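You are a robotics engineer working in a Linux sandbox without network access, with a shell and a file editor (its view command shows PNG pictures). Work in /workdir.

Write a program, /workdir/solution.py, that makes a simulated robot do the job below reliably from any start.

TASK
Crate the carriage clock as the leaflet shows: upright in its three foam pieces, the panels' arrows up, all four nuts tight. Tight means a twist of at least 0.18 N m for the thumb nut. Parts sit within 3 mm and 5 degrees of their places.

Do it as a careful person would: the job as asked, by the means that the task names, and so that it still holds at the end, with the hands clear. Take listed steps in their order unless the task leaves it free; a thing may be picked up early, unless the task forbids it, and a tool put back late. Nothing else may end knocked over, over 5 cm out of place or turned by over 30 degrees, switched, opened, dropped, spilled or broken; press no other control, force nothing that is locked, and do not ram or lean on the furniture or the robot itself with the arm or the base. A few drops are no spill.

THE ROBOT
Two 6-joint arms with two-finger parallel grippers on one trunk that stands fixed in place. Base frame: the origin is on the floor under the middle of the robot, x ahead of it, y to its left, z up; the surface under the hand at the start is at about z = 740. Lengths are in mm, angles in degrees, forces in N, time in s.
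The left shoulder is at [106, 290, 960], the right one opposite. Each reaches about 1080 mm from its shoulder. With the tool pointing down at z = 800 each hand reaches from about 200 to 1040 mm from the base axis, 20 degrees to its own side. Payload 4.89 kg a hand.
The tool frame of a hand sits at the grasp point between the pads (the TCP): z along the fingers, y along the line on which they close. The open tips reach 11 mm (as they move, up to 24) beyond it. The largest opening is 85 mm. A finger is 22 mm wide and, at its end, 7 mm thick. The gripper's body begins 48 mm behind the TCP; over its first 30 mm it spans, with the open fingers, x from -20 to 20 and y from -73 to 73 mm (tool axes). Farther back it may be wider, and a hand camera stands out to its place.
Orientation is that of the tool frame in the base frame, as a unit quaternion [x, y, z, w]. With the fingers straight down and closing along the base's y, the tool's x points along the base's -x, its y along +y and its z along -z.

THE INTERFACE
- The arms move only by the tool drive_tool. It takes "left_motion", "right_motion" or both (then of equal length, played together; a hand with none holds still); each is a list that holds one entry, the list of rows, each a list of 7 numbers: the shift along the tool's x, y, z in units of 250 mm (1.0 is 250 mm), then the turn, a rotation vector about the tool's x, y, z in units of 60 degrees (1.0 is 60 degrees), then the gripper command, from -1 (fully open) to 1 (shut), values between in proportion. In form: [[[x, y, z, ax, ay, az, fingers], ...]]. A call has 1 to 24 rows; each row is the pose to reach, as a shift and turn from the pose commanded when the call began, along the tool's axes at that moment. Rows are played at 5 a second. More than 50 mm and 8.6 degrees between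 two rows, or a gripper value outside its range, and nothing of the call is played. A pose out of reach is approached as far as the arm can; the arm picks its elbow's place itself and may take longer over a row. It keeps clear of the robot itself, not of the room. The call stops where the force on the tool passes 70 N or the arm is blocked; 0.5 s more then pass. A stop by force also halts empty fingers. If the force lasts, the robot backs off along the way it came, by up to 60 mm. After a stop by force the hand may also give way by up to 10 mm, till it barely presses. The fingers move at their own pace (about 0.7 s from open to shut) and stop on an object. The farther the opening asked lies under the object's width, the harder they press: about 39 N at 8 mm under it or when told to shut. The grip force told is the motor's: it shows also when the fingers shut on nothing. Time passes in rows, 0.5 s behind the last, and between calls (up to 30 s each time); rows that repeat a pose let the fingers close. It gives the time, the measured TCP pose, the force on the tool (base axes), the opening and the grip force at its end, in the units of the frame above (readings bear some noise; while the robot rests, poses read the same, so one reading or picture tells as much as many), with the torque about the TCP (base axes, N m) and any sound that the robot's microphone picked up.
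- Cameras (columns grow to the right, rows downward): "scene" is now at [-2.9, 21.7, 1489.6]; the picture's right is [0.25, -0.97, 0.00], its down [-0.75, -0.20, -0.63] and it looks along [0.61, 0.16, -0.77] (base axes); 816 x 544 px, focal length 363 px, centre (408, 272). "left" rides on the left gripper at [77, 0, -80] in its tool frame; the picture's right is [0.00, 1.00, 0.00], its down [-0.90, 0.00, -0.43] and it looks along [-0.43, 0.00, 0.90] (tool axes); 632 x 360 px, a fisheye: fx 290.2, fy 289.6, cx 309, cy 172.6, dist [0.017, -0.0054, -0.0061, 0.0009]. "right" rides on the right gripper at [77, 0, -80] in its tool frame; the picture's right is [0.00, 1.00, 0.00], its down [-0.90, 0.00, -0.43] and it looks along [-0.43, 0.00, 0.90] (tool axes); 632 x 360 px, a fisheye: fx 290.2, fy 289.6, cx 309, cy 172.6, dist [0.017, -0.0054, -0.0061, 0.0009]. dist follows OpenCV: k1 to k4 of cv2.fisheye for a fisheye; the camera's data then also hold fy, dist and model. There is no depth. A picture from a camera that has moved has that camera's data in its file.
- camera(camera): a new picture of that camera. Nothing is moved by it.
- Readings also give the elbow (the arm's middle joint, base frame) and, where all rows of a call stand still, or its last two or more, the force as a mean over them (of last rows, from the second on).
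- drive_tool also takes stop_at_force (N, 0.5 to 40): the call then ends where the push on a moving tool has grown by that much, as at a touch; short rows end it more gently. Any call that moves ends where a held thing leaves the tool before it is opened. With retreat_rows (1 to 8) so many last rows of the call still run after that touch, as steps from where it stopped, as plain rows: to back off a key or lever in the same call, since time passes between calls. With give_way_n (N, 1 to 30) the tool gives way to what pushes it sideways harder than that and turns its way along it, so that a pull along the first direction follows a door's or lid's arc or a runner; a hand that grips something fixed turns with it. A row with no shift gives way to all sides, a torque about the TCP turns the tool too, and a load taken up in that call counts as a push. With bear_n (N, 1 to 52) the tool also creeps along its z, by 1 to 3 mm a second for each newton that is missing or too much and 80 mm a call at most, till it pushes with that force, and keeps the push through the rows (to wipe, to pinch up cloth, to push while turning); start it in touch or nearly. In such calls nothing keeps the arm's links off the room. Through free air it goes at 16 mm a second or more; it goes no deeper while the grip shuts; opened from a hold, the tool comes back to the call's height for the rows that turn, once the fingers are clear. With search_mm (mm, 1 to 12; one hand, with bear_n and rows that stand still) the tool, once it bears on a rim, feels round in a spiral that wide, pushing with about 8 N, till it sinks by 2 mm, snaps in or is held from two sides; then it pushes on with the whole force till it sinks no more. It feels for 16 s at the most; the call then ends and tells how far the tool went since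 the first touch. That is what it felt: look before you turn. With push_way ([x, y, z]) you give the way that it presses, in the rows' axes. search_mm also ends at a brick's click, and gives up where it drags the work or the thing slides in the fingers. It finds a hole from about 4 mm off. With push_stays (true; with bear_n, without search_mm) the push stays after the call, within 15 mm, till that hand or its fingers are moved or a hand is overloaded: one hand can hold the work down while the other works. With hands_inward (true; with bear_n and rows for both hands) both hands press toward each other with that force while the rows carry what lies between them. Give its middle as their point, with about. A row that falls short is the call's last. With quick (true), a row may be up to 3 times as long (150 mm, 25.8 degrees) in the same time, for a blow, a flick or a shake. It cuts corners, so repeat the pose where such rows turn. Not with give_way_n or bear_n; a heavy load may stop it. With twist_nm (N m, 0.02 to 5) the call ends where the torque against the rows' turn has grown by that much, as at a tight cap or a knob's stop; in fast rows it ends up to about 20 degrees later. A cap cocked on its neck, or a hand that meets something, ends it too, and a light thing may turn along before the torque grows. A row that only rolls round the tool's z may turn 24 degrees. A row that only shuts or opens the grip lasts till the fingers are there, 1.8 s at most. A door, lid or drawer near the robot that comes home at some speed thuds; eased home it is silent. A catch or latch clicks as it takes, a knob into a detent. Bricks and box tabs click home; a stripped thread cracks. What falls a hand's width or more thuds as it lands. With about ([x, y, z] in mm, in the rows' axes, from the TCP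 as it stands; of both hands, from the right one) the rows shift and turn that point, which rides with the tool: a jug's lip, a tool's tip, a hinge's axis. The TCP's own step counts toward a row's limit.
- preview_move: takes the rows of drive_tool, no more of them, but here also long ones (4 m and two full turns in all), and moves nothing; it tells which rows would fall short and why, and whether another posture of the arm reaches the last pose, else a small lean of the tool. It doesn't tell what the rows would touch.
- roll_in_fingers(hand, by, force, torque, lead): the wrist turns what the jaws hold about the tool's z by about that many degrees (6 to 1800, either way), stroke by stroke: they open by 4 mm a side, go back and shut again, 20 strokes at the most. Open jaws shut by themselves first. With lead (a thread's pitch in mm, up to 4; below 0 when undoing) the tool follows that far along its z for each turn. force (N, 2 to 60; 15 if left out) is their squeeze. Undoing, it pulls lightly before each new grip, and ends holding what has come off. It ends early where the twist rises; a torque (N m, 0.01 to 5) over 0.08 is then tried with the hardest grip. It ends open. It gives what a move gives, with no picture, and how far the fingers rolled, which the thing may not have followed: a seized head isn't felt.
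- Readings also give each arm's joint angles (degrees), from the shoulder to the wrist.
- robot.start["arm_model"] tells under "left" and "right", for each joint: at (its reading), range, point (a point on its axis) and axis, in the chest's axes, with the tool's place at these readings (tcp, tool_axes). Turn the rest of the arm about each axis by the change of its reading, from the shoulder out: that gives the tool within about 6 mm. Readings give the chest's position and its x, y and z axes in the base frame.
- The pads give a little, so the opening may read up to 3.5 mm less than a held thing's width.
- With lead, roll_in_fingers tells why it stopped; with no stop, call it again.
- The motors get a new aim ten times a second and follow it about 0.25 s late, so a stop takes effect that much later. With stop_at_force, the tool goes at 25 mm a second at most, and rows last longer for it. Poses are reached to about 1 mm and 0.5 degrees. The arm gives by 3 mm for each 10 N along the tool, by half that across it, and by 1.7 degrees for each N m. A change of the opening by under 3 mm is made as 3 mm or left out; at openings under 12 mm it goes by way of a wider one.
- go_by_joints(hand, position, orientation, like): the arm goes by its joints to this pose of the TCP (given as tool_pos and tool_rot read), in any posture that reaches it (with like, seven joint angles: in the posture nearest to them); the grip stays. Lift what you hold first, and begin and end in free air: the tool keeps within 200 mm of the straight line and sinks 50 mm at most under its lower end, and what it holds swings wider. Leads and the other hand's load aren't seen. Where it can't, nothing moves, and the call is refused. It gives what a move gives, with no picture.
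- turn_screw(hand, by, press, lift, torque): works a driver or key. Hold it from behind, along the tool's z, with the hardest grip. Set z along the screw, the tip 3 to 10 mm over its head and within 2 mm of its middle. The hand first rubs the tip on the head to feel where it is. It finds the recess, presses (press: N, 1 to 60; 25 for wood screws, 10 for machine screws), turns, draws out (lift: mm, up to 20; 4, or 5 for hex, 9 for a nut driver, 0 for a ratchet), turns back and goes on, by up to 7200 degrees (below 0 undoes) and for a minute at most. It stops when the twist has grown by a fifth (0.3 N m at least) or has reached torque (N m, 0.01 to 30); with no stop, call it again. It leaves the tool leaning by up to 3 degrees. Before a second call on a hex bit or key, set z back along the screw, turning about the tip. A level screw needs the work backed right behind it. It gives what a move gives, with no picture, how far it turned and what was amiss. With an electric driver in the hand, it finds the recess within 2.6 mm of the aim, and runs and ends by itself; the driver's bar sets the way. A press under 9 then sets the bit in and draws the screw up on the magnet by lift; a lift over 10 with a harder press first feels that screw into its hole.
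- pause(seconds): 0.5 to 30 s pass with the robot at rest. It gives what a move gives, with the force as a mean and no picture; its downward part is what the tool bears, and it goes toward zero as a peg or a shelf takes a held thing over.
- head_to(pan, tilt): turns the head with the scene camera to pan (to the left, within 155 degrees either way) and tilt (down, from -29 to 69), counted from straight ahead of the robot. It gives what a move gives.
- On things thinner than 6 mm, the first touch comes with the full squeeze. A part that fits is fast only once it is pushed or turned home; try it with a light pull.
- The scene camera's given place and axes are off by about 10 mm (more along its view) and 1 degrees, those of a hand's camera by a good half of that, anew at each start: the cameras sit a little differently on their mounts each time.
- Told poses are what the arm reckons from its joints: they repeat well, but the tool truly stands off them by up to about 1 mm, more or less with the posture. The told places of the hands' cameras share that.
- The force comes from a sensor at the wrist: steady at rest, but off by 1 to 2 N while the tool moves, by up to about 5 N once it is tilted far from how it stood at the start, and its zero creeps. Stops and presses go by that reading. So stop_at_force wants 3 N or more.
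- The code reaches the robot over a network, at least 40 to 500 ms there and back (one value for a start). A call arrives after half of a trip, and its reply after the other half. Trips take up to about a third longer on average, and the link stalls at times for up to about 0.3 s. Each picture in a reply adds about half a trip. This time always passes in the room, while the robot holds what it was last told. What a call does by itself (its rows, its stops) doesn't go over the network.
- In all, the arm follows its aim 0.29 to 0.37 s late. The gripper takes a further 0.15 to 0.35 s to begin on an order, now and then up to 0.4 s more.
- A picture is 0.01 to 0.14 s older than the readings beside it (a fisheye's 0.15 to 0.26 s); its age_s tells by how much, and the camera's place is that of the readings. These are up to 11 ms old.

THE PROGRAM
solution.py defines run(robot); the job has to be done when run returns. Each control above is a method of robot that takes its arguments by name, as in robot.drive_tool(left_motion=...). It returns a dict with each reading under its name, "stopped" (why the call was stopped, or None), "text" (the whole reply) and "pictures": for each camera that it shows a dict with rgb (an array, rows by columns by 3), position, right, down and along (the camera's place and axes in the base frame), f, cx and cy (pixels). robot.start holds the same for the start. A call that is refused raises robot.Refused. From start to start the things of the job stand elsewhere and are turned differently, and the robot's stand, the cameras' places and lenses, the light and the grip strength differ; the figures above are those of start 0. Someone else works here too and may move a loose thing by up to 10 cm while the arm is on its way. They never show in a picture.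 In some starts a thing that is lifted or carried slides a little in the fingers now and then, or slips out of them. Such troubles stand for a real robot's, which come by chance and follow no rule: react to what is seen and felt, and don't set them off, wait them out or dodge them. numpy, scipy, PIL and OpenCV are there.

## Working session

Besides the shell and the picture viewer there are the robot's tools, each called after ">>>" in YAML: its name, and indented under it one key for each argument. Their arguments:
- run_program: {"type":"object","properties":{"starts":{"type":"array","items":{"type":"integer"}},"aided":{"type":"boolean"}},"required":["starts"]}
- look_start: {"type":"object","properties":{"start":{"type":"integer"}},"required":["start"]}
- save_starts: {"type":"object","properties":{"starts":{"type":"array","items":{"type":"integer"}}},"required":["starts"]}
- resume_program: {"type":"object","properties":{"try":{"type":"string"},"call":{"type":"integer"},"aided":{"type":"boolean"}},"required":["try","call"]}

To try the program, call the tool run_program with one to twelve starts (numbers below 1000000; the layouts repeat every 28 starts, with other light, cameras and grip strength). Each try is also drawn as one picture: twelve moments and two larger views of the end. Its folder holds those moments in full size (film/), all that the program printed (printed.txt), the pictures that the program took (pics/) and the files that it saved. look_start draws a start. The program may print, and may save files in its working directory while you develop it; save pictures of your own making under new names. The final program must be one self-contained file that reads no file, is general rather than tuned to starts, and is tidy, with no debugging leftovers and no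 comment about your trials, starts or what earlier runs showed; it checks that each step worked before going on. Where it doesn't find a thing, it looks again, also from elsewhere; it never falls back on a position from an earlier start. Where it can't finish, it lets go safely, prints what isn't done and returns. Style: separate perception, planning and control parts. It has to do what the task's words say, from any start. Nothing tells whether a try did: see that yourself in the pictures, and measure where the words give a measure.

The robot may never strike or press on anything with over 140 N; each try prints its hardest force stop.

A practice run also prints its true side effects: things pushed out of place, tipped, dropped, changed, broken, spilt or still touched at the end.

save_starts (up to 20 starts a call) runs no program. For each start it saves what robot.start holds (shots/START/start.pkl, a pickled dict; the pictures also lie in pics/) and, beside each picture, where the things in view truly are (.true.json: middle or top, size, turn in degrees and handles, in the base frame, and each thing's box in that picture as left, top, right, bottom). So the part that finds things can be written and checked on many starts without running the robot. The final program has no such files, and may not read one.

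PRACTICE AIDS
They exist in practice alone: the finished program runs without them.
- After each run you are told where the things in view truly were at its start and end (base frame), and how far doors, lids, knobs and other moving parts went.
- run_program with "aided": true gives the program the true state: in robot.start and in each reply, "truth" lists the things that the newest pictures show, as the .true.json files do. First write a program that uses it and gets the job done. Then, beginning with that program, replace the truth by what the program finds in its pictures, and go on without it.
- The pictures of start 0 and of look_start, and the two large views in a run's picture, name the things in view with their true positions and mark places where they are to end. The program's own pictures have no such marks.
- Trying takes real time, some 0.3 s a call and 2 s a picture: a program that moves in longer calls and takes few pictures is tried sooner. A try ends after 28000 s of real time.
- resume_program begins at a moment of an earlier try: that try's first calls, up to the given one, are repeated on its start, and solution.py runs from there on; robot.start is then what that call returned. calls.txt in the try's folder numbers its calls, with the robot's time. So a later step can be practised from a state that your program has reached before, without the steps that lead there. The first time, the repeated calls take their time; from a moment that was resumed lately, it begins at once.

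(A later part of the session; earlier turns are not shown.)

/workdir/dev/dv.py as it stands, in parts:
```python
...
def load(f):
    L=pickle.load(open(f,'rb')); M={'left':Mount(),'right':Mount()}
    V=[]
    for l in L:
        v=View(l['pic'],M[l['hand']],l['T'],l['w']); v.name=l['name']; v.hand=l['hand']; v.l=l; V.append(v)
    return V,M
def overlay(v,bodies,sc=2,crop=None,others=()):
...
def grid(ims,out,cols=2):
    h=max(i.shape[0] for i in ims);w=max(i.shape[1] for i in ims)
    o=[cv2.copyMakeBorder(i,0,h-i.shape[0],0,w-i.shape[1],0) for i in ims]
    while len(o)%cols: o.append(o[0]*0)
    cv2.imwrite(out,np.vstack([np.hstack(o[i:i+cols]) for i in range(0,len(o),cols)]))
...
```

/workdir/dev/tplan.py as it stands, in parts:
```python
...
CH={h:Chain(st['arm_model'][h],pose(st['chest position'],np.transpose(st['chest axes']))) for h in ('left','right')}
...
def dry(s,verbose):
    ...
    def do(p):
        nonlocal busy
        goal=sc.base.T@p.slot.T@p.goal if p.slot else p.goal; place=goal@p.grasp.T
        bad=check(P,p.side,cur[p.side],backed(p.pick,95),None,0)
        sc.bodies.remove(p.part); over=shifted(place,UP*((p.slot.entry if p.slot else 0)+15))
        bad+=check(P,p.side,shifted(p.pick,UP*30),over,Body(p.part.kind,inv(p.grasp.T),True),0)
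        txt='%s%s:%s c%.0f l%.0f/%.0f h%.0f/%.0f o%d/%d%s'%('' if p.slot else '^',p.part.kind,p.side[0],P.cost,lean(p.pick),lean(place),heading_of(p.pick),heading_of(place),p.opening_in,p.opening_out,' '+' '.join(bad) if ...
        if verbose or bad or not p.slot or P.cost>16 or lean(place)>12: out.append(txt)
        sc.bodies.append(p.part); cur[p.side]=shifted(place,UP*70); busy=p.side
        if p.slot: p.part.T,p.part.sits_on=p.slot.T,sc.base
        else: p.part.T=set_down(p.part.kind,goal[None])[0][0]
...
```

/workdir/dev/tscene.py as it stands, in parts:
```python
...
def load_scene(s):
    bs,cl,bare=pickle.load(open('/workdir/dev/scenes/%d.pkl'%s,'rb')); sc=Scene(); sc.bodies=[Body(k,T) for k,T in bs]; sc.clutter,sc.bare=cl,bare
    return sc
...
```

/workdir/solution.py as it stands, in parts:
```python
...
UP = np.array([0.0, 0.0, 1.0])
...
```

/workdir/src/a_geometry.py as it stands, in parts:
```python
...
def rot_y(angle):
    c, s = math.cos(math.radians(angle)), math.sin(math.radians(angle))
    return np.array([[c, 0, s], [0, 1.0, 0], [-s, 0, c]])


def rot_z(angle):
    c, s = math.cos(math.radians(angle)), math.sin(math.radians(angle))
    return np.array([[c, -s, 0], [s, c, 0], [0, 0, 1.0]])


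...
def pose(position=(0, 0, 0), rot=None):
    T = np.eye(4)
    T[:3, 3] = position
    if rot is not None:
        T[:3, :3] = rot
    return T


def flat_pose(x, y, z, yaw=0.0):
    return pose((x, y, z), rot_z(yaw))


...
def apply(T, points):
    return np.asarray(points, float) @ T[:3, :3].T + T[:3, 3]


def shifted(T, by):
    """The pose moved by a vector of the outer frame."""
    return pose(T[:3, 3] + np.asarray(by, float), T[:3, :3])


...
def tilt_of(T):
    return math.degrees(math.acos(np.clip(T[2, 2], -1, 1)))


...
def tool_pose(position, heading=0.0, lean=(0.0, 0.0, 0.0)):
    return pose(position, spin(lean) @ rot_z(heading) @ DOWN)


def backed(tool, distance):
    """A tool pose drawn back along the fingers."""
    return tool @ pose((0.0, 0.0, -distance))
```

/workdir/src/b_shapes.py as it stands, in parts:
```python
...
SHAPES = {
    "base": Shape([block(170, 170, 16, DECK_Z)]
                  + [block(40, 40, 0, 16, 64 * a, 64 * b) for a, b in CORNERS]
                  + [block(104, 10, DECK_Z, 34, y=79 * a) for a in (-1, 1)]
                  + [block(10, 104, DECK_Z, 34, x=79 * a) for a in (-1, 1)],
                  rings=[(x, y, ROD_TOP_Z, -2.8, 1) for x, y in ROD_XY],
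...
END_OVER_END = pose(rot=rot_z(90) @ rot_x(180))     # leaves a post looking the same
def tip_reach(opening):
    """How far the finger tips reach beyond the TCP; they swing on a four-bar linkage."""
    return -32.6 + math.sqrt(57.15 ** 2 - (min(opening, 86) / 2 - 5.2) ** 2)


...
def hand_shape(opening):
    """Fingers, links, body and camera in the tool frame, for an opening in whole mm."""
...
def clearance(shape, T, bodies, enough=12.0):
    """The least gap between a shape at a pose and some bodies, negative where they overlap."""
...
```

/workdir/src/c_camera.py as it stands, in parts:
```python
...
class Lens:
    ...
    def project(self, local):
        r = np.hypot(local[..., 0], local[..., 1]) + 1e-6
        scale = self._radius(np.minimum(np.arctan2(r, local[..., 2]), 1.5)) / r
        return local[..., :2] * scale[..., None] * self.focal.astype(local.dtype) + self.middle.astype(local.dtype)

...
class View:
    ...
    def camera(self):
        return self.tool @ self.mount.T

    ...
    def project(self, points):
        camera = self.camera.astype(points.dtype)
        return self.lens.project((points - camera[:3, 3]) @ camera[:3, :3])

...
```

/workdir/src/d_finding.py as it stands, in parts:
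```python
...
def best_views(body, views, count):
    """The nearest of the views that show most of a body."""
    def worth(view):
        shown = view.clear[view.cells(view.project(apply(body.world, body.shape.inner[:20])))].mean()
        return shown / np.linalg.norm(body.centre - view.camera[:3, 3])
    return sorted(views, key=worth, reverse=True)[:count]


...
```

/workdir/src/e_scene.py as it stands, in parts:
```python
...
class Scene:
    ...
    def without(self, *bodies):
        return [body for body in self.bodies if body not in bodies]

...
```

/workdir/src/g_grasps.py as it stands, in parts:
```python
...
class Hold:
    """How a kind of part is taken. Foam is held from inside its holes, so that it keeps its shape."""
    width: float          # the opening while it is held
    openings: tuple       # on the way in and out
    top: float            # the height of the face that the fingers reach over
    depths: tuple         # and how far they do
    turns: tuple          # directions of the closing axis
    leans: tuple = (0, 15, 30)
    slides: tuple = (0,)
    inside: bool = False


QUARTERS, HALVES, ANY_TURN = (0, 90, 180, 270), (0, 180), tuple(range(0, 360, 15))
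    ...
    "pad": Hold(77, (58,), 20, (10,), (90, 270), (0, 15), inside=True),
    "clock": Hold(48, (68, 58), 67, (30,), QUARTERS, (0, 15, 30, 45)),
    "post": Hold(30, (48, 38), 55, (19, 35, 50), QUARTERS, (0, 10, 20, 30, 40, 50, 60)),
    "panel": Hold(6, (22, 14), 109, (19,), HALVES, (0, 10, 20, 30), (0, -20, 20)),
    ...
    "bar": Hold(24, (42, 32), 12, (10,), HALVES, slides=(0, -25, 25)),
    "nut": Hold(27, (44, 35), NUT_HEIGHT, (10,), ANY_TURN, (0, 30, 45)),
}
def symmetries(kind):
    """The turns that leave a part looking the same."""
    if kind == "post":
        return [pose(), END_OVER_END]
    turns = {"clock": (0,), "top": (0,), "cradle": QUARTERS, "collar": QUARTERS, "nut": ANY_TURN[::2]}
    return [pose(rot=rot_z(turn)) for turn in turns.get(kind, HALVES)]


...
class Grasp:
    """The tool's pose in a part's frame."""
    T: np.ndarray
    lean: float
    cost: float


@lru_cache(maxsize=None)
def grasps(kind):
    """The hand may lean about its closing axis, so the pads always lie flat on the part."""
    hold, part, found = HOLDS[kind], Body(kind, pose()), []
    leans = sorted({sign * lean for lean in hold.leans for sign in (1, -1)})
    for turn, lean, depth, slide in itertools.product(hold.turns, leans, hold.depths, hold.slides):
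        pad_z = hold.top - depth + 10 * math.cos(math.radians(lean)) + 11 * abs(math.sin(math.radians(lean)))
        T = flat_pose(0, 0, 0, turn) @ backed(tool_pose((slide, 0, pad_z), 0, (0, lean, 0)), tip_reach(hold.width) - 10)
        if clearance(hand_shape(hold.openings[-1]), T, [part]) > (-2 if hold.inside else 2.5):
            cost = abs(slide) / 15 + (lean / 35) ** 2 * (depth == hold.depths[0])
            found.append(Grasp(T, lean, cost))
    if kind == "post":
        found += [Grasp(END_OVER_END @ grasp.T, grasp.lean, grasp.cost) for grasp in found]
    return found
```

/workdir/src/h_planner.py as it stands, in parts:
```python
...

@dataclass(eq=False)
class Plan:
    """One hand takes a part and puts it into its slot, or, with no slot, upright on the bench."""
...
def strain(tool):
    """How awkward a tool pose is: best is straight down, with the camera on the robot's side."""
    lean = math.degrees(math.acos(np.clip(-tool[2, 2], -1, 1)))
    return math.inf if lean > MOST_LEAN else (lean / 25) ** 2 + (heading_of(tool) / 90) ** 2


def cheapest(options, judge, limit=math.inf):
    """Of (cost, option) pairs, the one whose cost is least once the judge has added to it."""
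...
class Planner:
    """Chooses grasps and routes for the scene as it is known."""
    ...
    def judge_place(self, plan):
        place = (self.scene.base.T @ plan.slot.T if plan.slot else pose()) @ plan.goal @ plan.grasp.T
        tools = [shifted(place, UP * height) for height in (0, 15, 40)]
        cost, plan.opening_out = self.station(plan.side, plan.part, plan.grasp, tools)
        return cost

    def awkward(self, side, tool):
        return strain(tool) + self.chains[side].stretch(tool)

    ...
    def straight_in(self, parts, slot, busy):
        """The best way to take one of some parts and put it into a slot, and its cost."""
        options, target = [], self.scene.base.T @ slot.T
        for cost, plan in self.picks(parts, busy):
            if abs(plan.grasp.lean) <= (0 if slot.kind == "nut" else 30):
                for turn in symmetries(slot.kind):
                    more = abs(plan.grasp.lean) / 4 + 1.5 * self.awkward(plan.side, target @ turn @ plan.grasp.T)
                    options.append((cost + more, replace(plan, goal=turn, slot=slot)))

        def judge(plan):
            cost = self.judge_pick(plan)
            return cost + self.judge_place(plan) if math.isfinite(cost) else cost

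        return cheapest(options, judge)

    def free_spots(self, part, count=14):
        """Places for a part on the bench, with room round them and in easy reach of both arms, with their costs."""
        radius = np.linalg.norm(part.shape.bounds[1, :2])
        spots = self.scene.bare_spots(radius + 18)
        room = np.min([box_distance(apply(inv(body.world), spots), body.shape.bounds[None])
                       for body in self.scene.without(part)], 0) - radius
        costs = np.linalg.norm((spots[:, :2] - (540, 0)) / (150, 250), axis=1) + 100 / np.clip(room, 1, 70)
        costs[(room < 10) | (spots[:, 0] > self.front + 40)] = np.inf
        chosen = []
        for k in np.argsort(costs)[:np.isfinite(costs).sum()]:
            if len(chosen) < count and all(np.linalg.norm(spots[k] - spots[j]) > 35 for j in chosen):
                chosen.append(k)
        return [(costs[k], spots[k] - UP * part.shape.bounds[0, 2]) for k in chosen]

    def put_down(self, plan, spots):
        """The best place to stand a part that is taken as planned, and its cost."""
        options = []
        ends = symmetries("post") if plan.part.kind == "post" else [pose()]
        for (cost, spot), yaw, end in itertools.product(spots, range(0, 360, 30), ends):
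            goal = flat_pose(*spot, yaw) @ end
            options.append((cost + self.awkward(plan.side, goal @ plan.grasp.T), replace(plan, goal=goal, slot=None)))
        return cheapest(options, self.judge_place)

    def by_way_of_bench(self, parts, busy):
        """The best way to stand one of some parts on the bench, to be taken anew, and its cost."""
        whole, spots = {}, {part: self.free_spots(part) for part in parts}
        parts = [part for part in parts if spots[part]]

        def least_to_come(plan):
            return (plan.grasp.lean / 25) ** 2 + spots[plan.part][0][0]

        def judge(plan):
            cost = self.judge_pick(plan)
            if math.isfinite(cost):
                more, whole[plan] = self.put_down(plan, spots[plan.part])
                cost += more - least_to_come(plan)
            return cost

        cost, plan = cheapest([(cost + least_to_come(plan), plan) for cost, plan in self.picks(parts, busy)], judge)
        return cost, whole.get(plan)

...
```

```bash
cd /workdir; tail -4 /tmp/s1.txt; cat > dev/vs.py <<'E'
"""vs.py layout:index ... : show tilted things of stored scenes in the best views (survey + close)"""
from tplan import *
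def crops(s,b,n=4,r=75):
    V,M=load(SURVEYS[s]+'/log.pkl'); ms=pickle.load(open('/tmp/found%d.pkl'%s,'rb'))[1]
    for h in M: M[h].T,M[h].tint=ms[h]
    ims=[]
    for v in best_views(b,V,n):
        k=r*250/np.linalg.norm(b.centre-v.camera[:3,3]); k=min(k,170)
        u=np.clip(v.project(b.centre),k,v.lens.size-k); v.name='L%d'%s
        ims.append(cv2.resize(overlay(v,[b],3,(u[0]-k,u[1]-k,u[0]+k,u[1]+k)),(340,340)))
    return ims
if __name__=='__main__':
    ims=[]
    for s in map(int,sys.argv[1:]):
        sc=load_scene(s); P=Planner(sc,CH)
        for b in sc.bodies:
            if abs(b.T[2,2])<.96:
                c,p=P.by_way_of_bench([b],None)
                print(s,b.kind,np.int_(b.centre),'tilt %.0f'%tilt_of(b.T),'axes z',b.T[2,:2],'dir',b.T[:3,2],'cost %.0f'%c)
                if c>25: ims+=crops(s,b)
    grid(ims,'/tmp/a.png',4)
E
dev/py dev/vs.py 3 7 14 23 25
```

```text
8 14s [566   4] ^post:r c10 l41/40 h21/-30 o48/48 | ^post:r c13 l40/50 h-44/-30 o38/48 | ^nut:l c7 l30/30 h2/0 o44/44
9 13s [574  94] ^nut:l c6 l30/30 h-15/-15 o44/44
10 25s [524 145] ^post:l c47 l34/40 h-84/-0 o48/48 | ^post:l c11 l50/40 h-96/30 o48/48 | ^nut:l c7 l30/30 h2/0 o44/44 | ^nut:l c9 l30/30 h-44/-15 o44/44
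11 8s [624  44] ^post:l c12 l35/30 h92/-0 o38/48 | ^nut:l c6 l30/30 h-25/-0 o44/44
3 post [521  83 755] tilt 90 axes z [ 1. -0.] dir [-0.27  0.96  0.  ] cost 15
3 post [ 493 -166  756] tilt 90 axes z [ 0.01 -1.  ] dir [0.24 0.97 0.  ] cost 14
3 nut [488 182 752] tilt 90 axes z [-1.    0.02] dir [-0.85 -0.53 -0.01] cost inf
7 post [538 -81 755] tilt 90 axes z [0. 1.] dir [-0.5  -0.87  0.  ] cost inf
14 post [608  16 763] tilt 87 axes z [-0.4  -0.92] dir [0.22 0.97 0.05] cost inf
14 post [ 666 -227  769] tilt 75 axes z [0.03 0.96] dir [-0.24 -0.94  0.26] cost inf
23 post [ 540 -152  761] tilt 90 axes z [0.89 0.45] dir [-1.    0.04  0.  ] cost inf
25 post [559  37 778] tilt 71 axes z [-0.4   0.85] dir [0.08 0.94 0.33] cost 36
```

View /tmp/a.png

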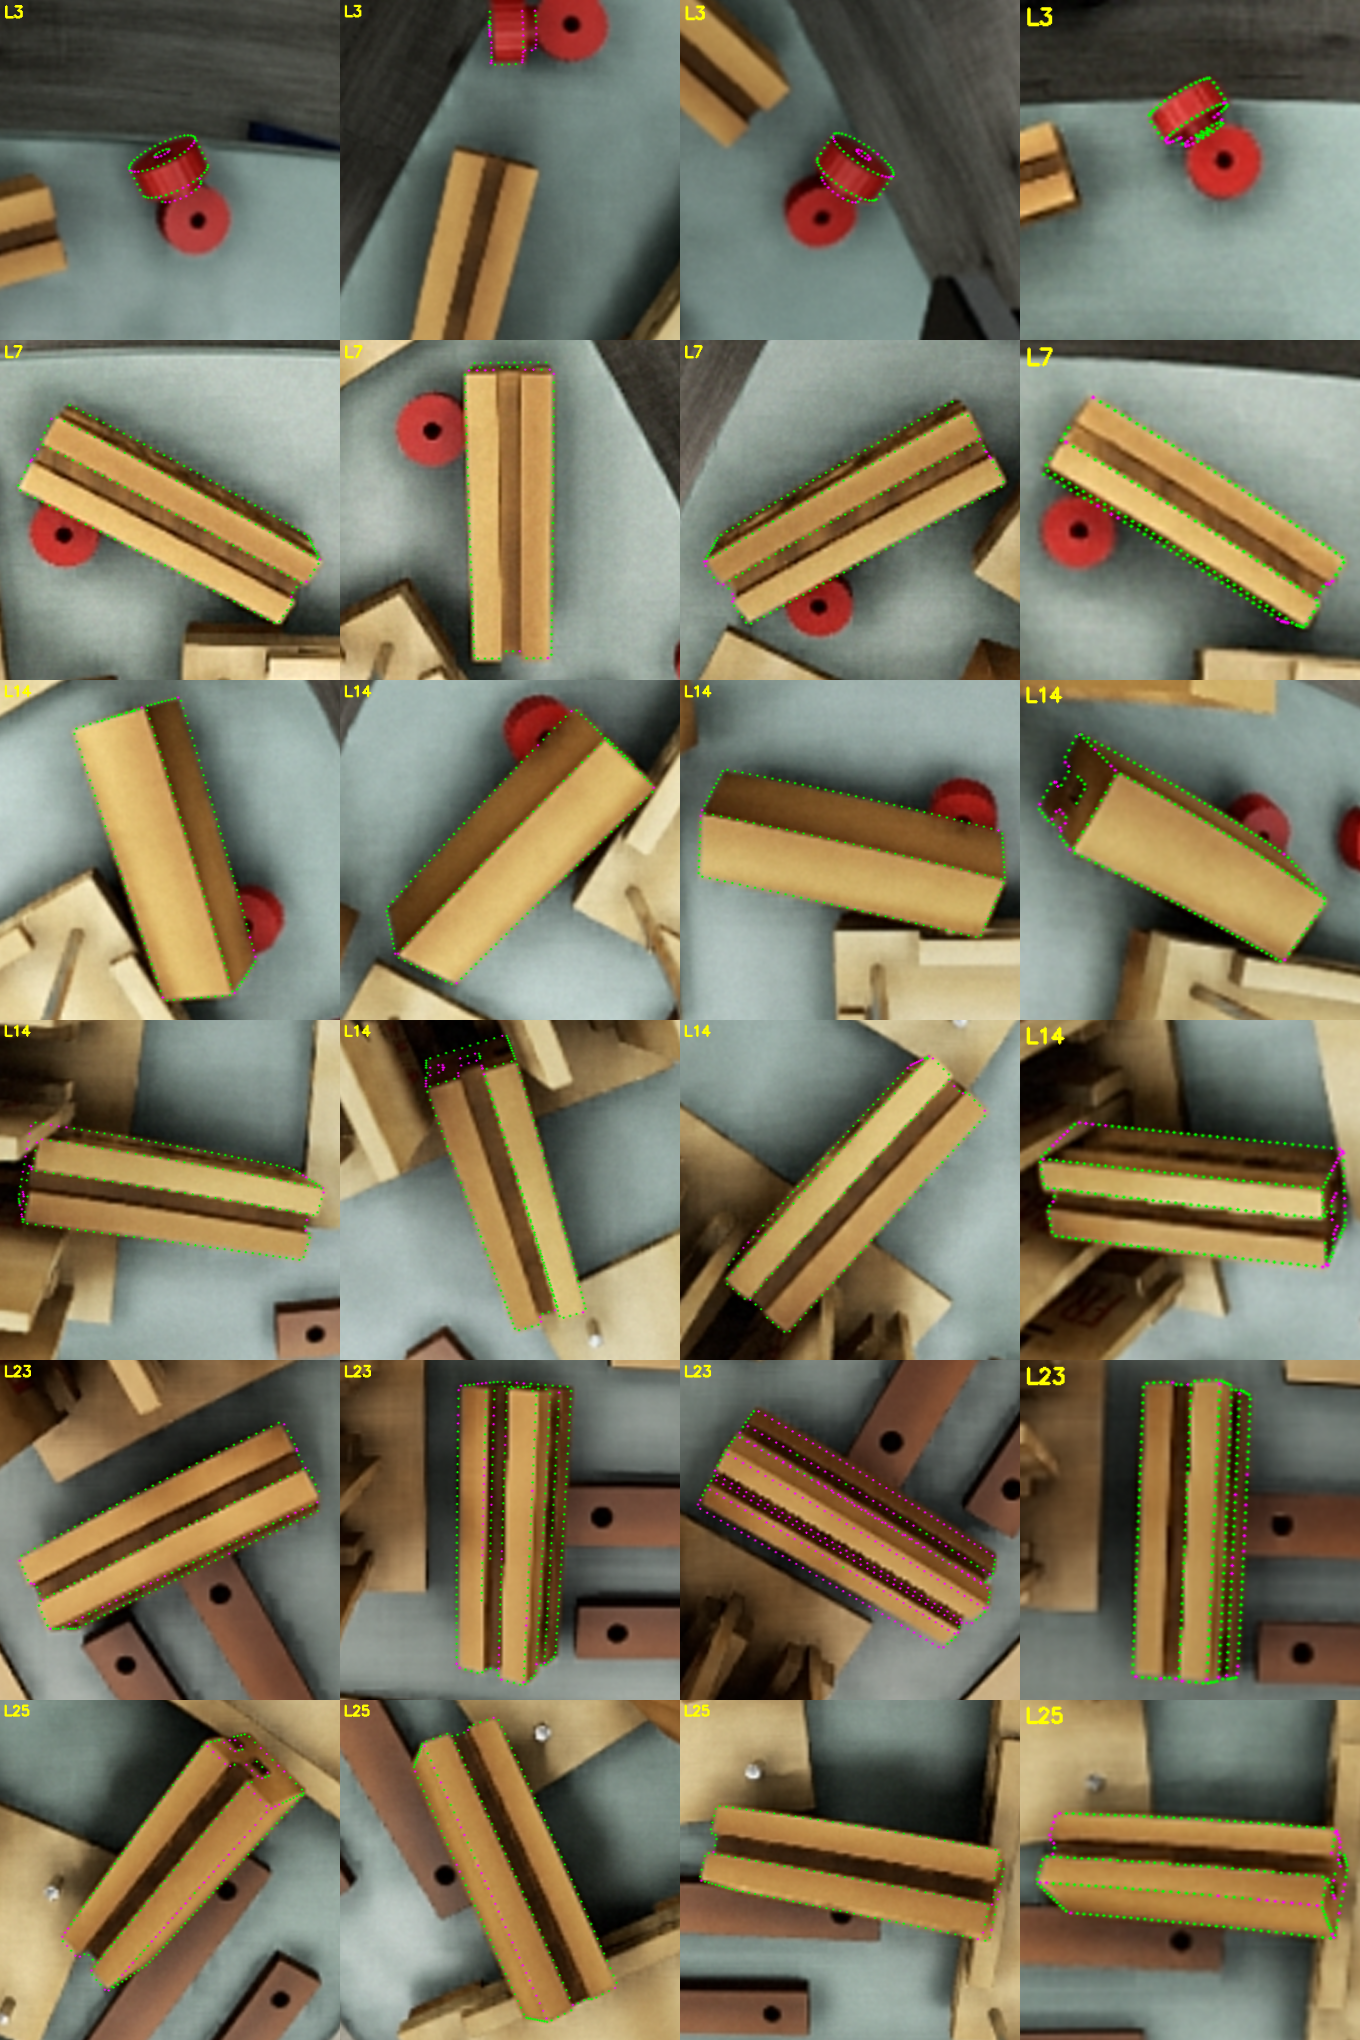

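```bash
cd /workdir; python - <<'E'
p='/workdir/src/g_grasps.py'; s=open(p).read()
s=s.replace('''    slides: tuple = (0,)
    inside''','''    slides: tuple = (0,)  # along the part, from its middle
    shallow: tuple = (0,)  # of a leaning hand: toward its own side of the part
    inside''')
s=s.replace('''67, (30,), QUARTERS, (0, 15, 30, 45)),''','''67, (30, 45), QUARTERS, (0, 15, 30, 45), shallow=(0, 10)),''')
s=s.replace('''(19, 35, 50), QUARTERS, (0, 10, 20, 30, 40, 50, 60)),''','''(19, 35, 50, 66), QUARTERS, (0, 10, 20, 30, 40, 50, 60, 75, 90),
                 shallow=(0, 7, 15)),''')
s=s.replace('''(10,), ANY_TURN, (0, 30, 45)),''','''(10,), ANY_TURN, (0, 15, 30, 45), shallow=(0, 4)),''')
a=s.index("    for turn, lean, depth, slide in"); b=s.index('    if kind == "post":\n        found')
s=s[:a]+'''    for lean, depth, slide, shallow in itertools.product(leans, hold.depths, hold.slides, hold.shallow):
        if shallow and abs(lean) < 30:
            continue
        pad_z = hold.top - depth + 10 * math.cos(math.radians(lean)) + 11 * abs(math.sin(math.radians(lean)))
        pads = tool_pose((slide + shallow * np.sign(lean), 0, pad_z), 0, (0, lean, 0))
        cost = abs(slide) / 15 + shallow / 6 + (lean / 35) ** 2 * (depth == hold.depths[0])
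        for turn in hold.turns:
            T = flat_pose(0, 0, 0, turn) @ backed(pads, tip_reach(hold.width) - 10)
            if clearance(hand_shape(hold.openings[-1]), T, [part]) > (-2 if hold.inside else 2.5):
                found.append(Grasp(T, lean, cost))
'''+s[b:]
s=s.replace('''@dataclass(eq=False)
class Grasp:''','''def resting_poses(kind):
    """How a part can be left on the bench, each with a cost: upright, or on its side on the way to that."""
    shape = SHAPES[kind]
    turns = [(0, pose())] + [(0, END_OVER_END)] * (kind == "post")
    if kind in ("post", "clock", "nut"):
        turns += [(14, pose(rot=rot_y(90) @ rot_z(roll))) for roll in (ANY_TURN if kind == "nut" else QUARTERS)]
    turns = [(cost, T @ pose(-shape.centre)) for cost, T in turns]
    return [(cost, shifted(T, -UP * apply(T, shape.hull)[:, 2].min())) for cost, T in turns]


@dataclass(eq=False)
class Grasp:''')
open(p,'w').write(s)
p='/workdir/src/h_planner.py'; s=open(p).read()
s=s.replace("return [(costs[k], spots[k] - UP * part.shape.bounds[0, 2]) for k in chosen]","return [(costs[k], spots[k]) for k in chosen]")
a=s.index('        ends = symmetries("post")'); b=s.index("    def by_way_of_bench")
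s=s[:a]+'''        for extra, rest in resting_poses(plan.part.kind):
            if math.isfinite(strain(rest @ plan.grasp.T)):
                for (cost, spot), yaw in itertools.product(spots, range(0, 360, 30)):
                    goal = flat_pose(*spot, yaw) @ rest
                    cost += extra + self.awkward(plan.side, goal @ plan.grasp.T)
                    options.append((cost, replace(plan, goal=goal, slot=None)))

        def judge(option):
            others = self.scene.without(plan.part)
            return self.judge_place(option) if clearance(plan.part.shape, option.goal, others) > 10 else math.inf

        return cheapest(options, judge)

'''+s[b:]
s=s.replace("            return (plan.grasp.lean / 25) ** 2 + spots[plan.part][0][0]","            return (plan.grasp.lean / 25) ** 2 + spots[plan.part][0][0]")
s=s.replace("if abs(plan.grasp.lean) <= (0 if slot.kind == \"nut\" else 30):","if abs(plan.grasp.lean) <= (0 if slot.kind == \"nut\" else 30) and plan.grasp.plain:")
open(p,'w').write(s)
p='/workdir/src/g_grasps.py'; s=open(p).read()
s=s.replace('''    lean: float
    cost: float
''','''    lean: float
    cost: float
    plain: bool       # over the part's middle and at the least depth, as fits into the crate
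''').replace("Grasp(T, lean, cost))","Grasp(T, lean, cost, depth == hold.depths[0] and not shallow))").replace("[Grasp(END_OVER_END @ grasp.T, grasp.lean, grasp.cost) for grasp in found]","[replace(grasp, T=END_OVER_END @ grasp.T) for grasp in found]")
open(p,'w').write(s)
E
sed -i "s/or not p.slot or P.cost>16/or (not p.slot and (p.part.kind!='nut' or P.cost>9)) or P.cost>16/; s/txt='%s%s:%s c/txt='%s%s:%s c/; s/('' if p.slot else '^',/('' if p.slot else '^' if abs(goal[2,2])>.9 else '_',/" dev/tplan.py
(timeout 560 dev/py dev/tplan.py 0 1 2 3 4 6 7 8 10 11  > /tmp/s1.txt 2>&1 &) ; timeout 560 dev/py dev/tplan.py 14 15 16 19 21 23 25 26 > /tmp/s2.txt 2>&1; sleep 45; cat /tmp/s1.txt /tmp/s2.txt
```

```text
0 16s [575 219] ^post:r c14 l55/50 h98/30 o48/48 | ^nut:l c4 l15/15 h-5/15 o44/44 | ^nut:l c4 l15/15 h28/15 o44/44
1 14s [574  94] ^post:l c13 l45/30 h84/-0 o48/48 | ^nut:l c4 l15/15 h5/0 o44/44 | ^nut:l c4 l15/15 h-58/-0 o44/44
2 11s [574  44] ^post:l c12 l50/40 h1/-0 o48/48 | ^nut:l c4 l15/15 h-66/-15 o44/44
3 37s [674 144] ^post:l c12 l40/50 h76/-0 o48/48 | ^post:l c12 l50/40 h-74/-0 o48/48 | ^nut:l c5 l15/15 h-58/-0 o44/44 | ^nut:l c14 l45/45 h32/30 o44/44
4 18s [570 203] ^post:l c12 l50/40 h83/-30 o48/48 | ^post:r c12 l49/40 h71/-0 o48/48 | ^nut:l c4 l15/15 h4/0 o44/44 | ^nut:l c5 l15/15 h-62/-0 o44/44
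6 11s [724  44] ^post:l c11 l37/30 h77/-0 o48/48 | ^nut:l c4 l15/15 h-12/-15 o44/44
7 16s [677   3] ^post:r c13 l40/50 h-120/30 o48/48 | ^nut:l c4 l15/15 h-3/0 o44/44
8 21s [566   4] ^post:r c10 l41/40 h21/-30 o48/48 | ^post:r c13 l40/50 h-44/-30 o38/48 | ^nut:l c4 l15/15 h2/0 o44/44
14 23s [724  94] _post:r c23 l29/15 h74/-30 o48/48 | ^post:r c10 l50/40 h-30/-60 o48/48 | ^post:r c14 l45/60 h76/-30 o48/48 | panel:r c14 l20/20 h82/90 o22/22 | ^nut:l c3 l15/15 h9/-15 o44/44
15 9s [623  44] ^post:r c5 l9/10 h84/0 o38/48 | ^nut:l c4 l15/15 h-15/0 o44/44
16 11s [624  -5] ^post:r c6 l22/10 h-51/-0 o38/48 | ^nut:r c4 l15/15 h0/0 o44/44
19 11s [674 144] ^post:l c12 l40/50 h-98/0 o48/48 | ^nut:l c3 l15/15 h12/-15 o44/44 | ^nut:l c4 l15/15 h-60/-30 o44/44
21 10s [574  45] ^post:l c11 l42/10 h-83/0 o48/48 | ^nut:l c4 l15/15 h15/0 o44/44
23 18s [524 143] ^post:r c14 l39/60 h5/-30 o48/48 | ^nut:l c4 l15/15 h2/-0 o44/44 | ^nut:l c6 l15/15 h82/-15 o44/44
25 13s [568 173] ^post:r c15 l44/30 h68/-0 o48/48 | ^nut:l c4 l15/15 h3/-0 o44/44
26 15s [574 144] ^post:l c13 l30/60 h42/-0 o48/48 | ^nut:l c4 l15/15 h3/0 o44/44 | ^nut:l c4 l15/15 h-15/-0 o35/44
```

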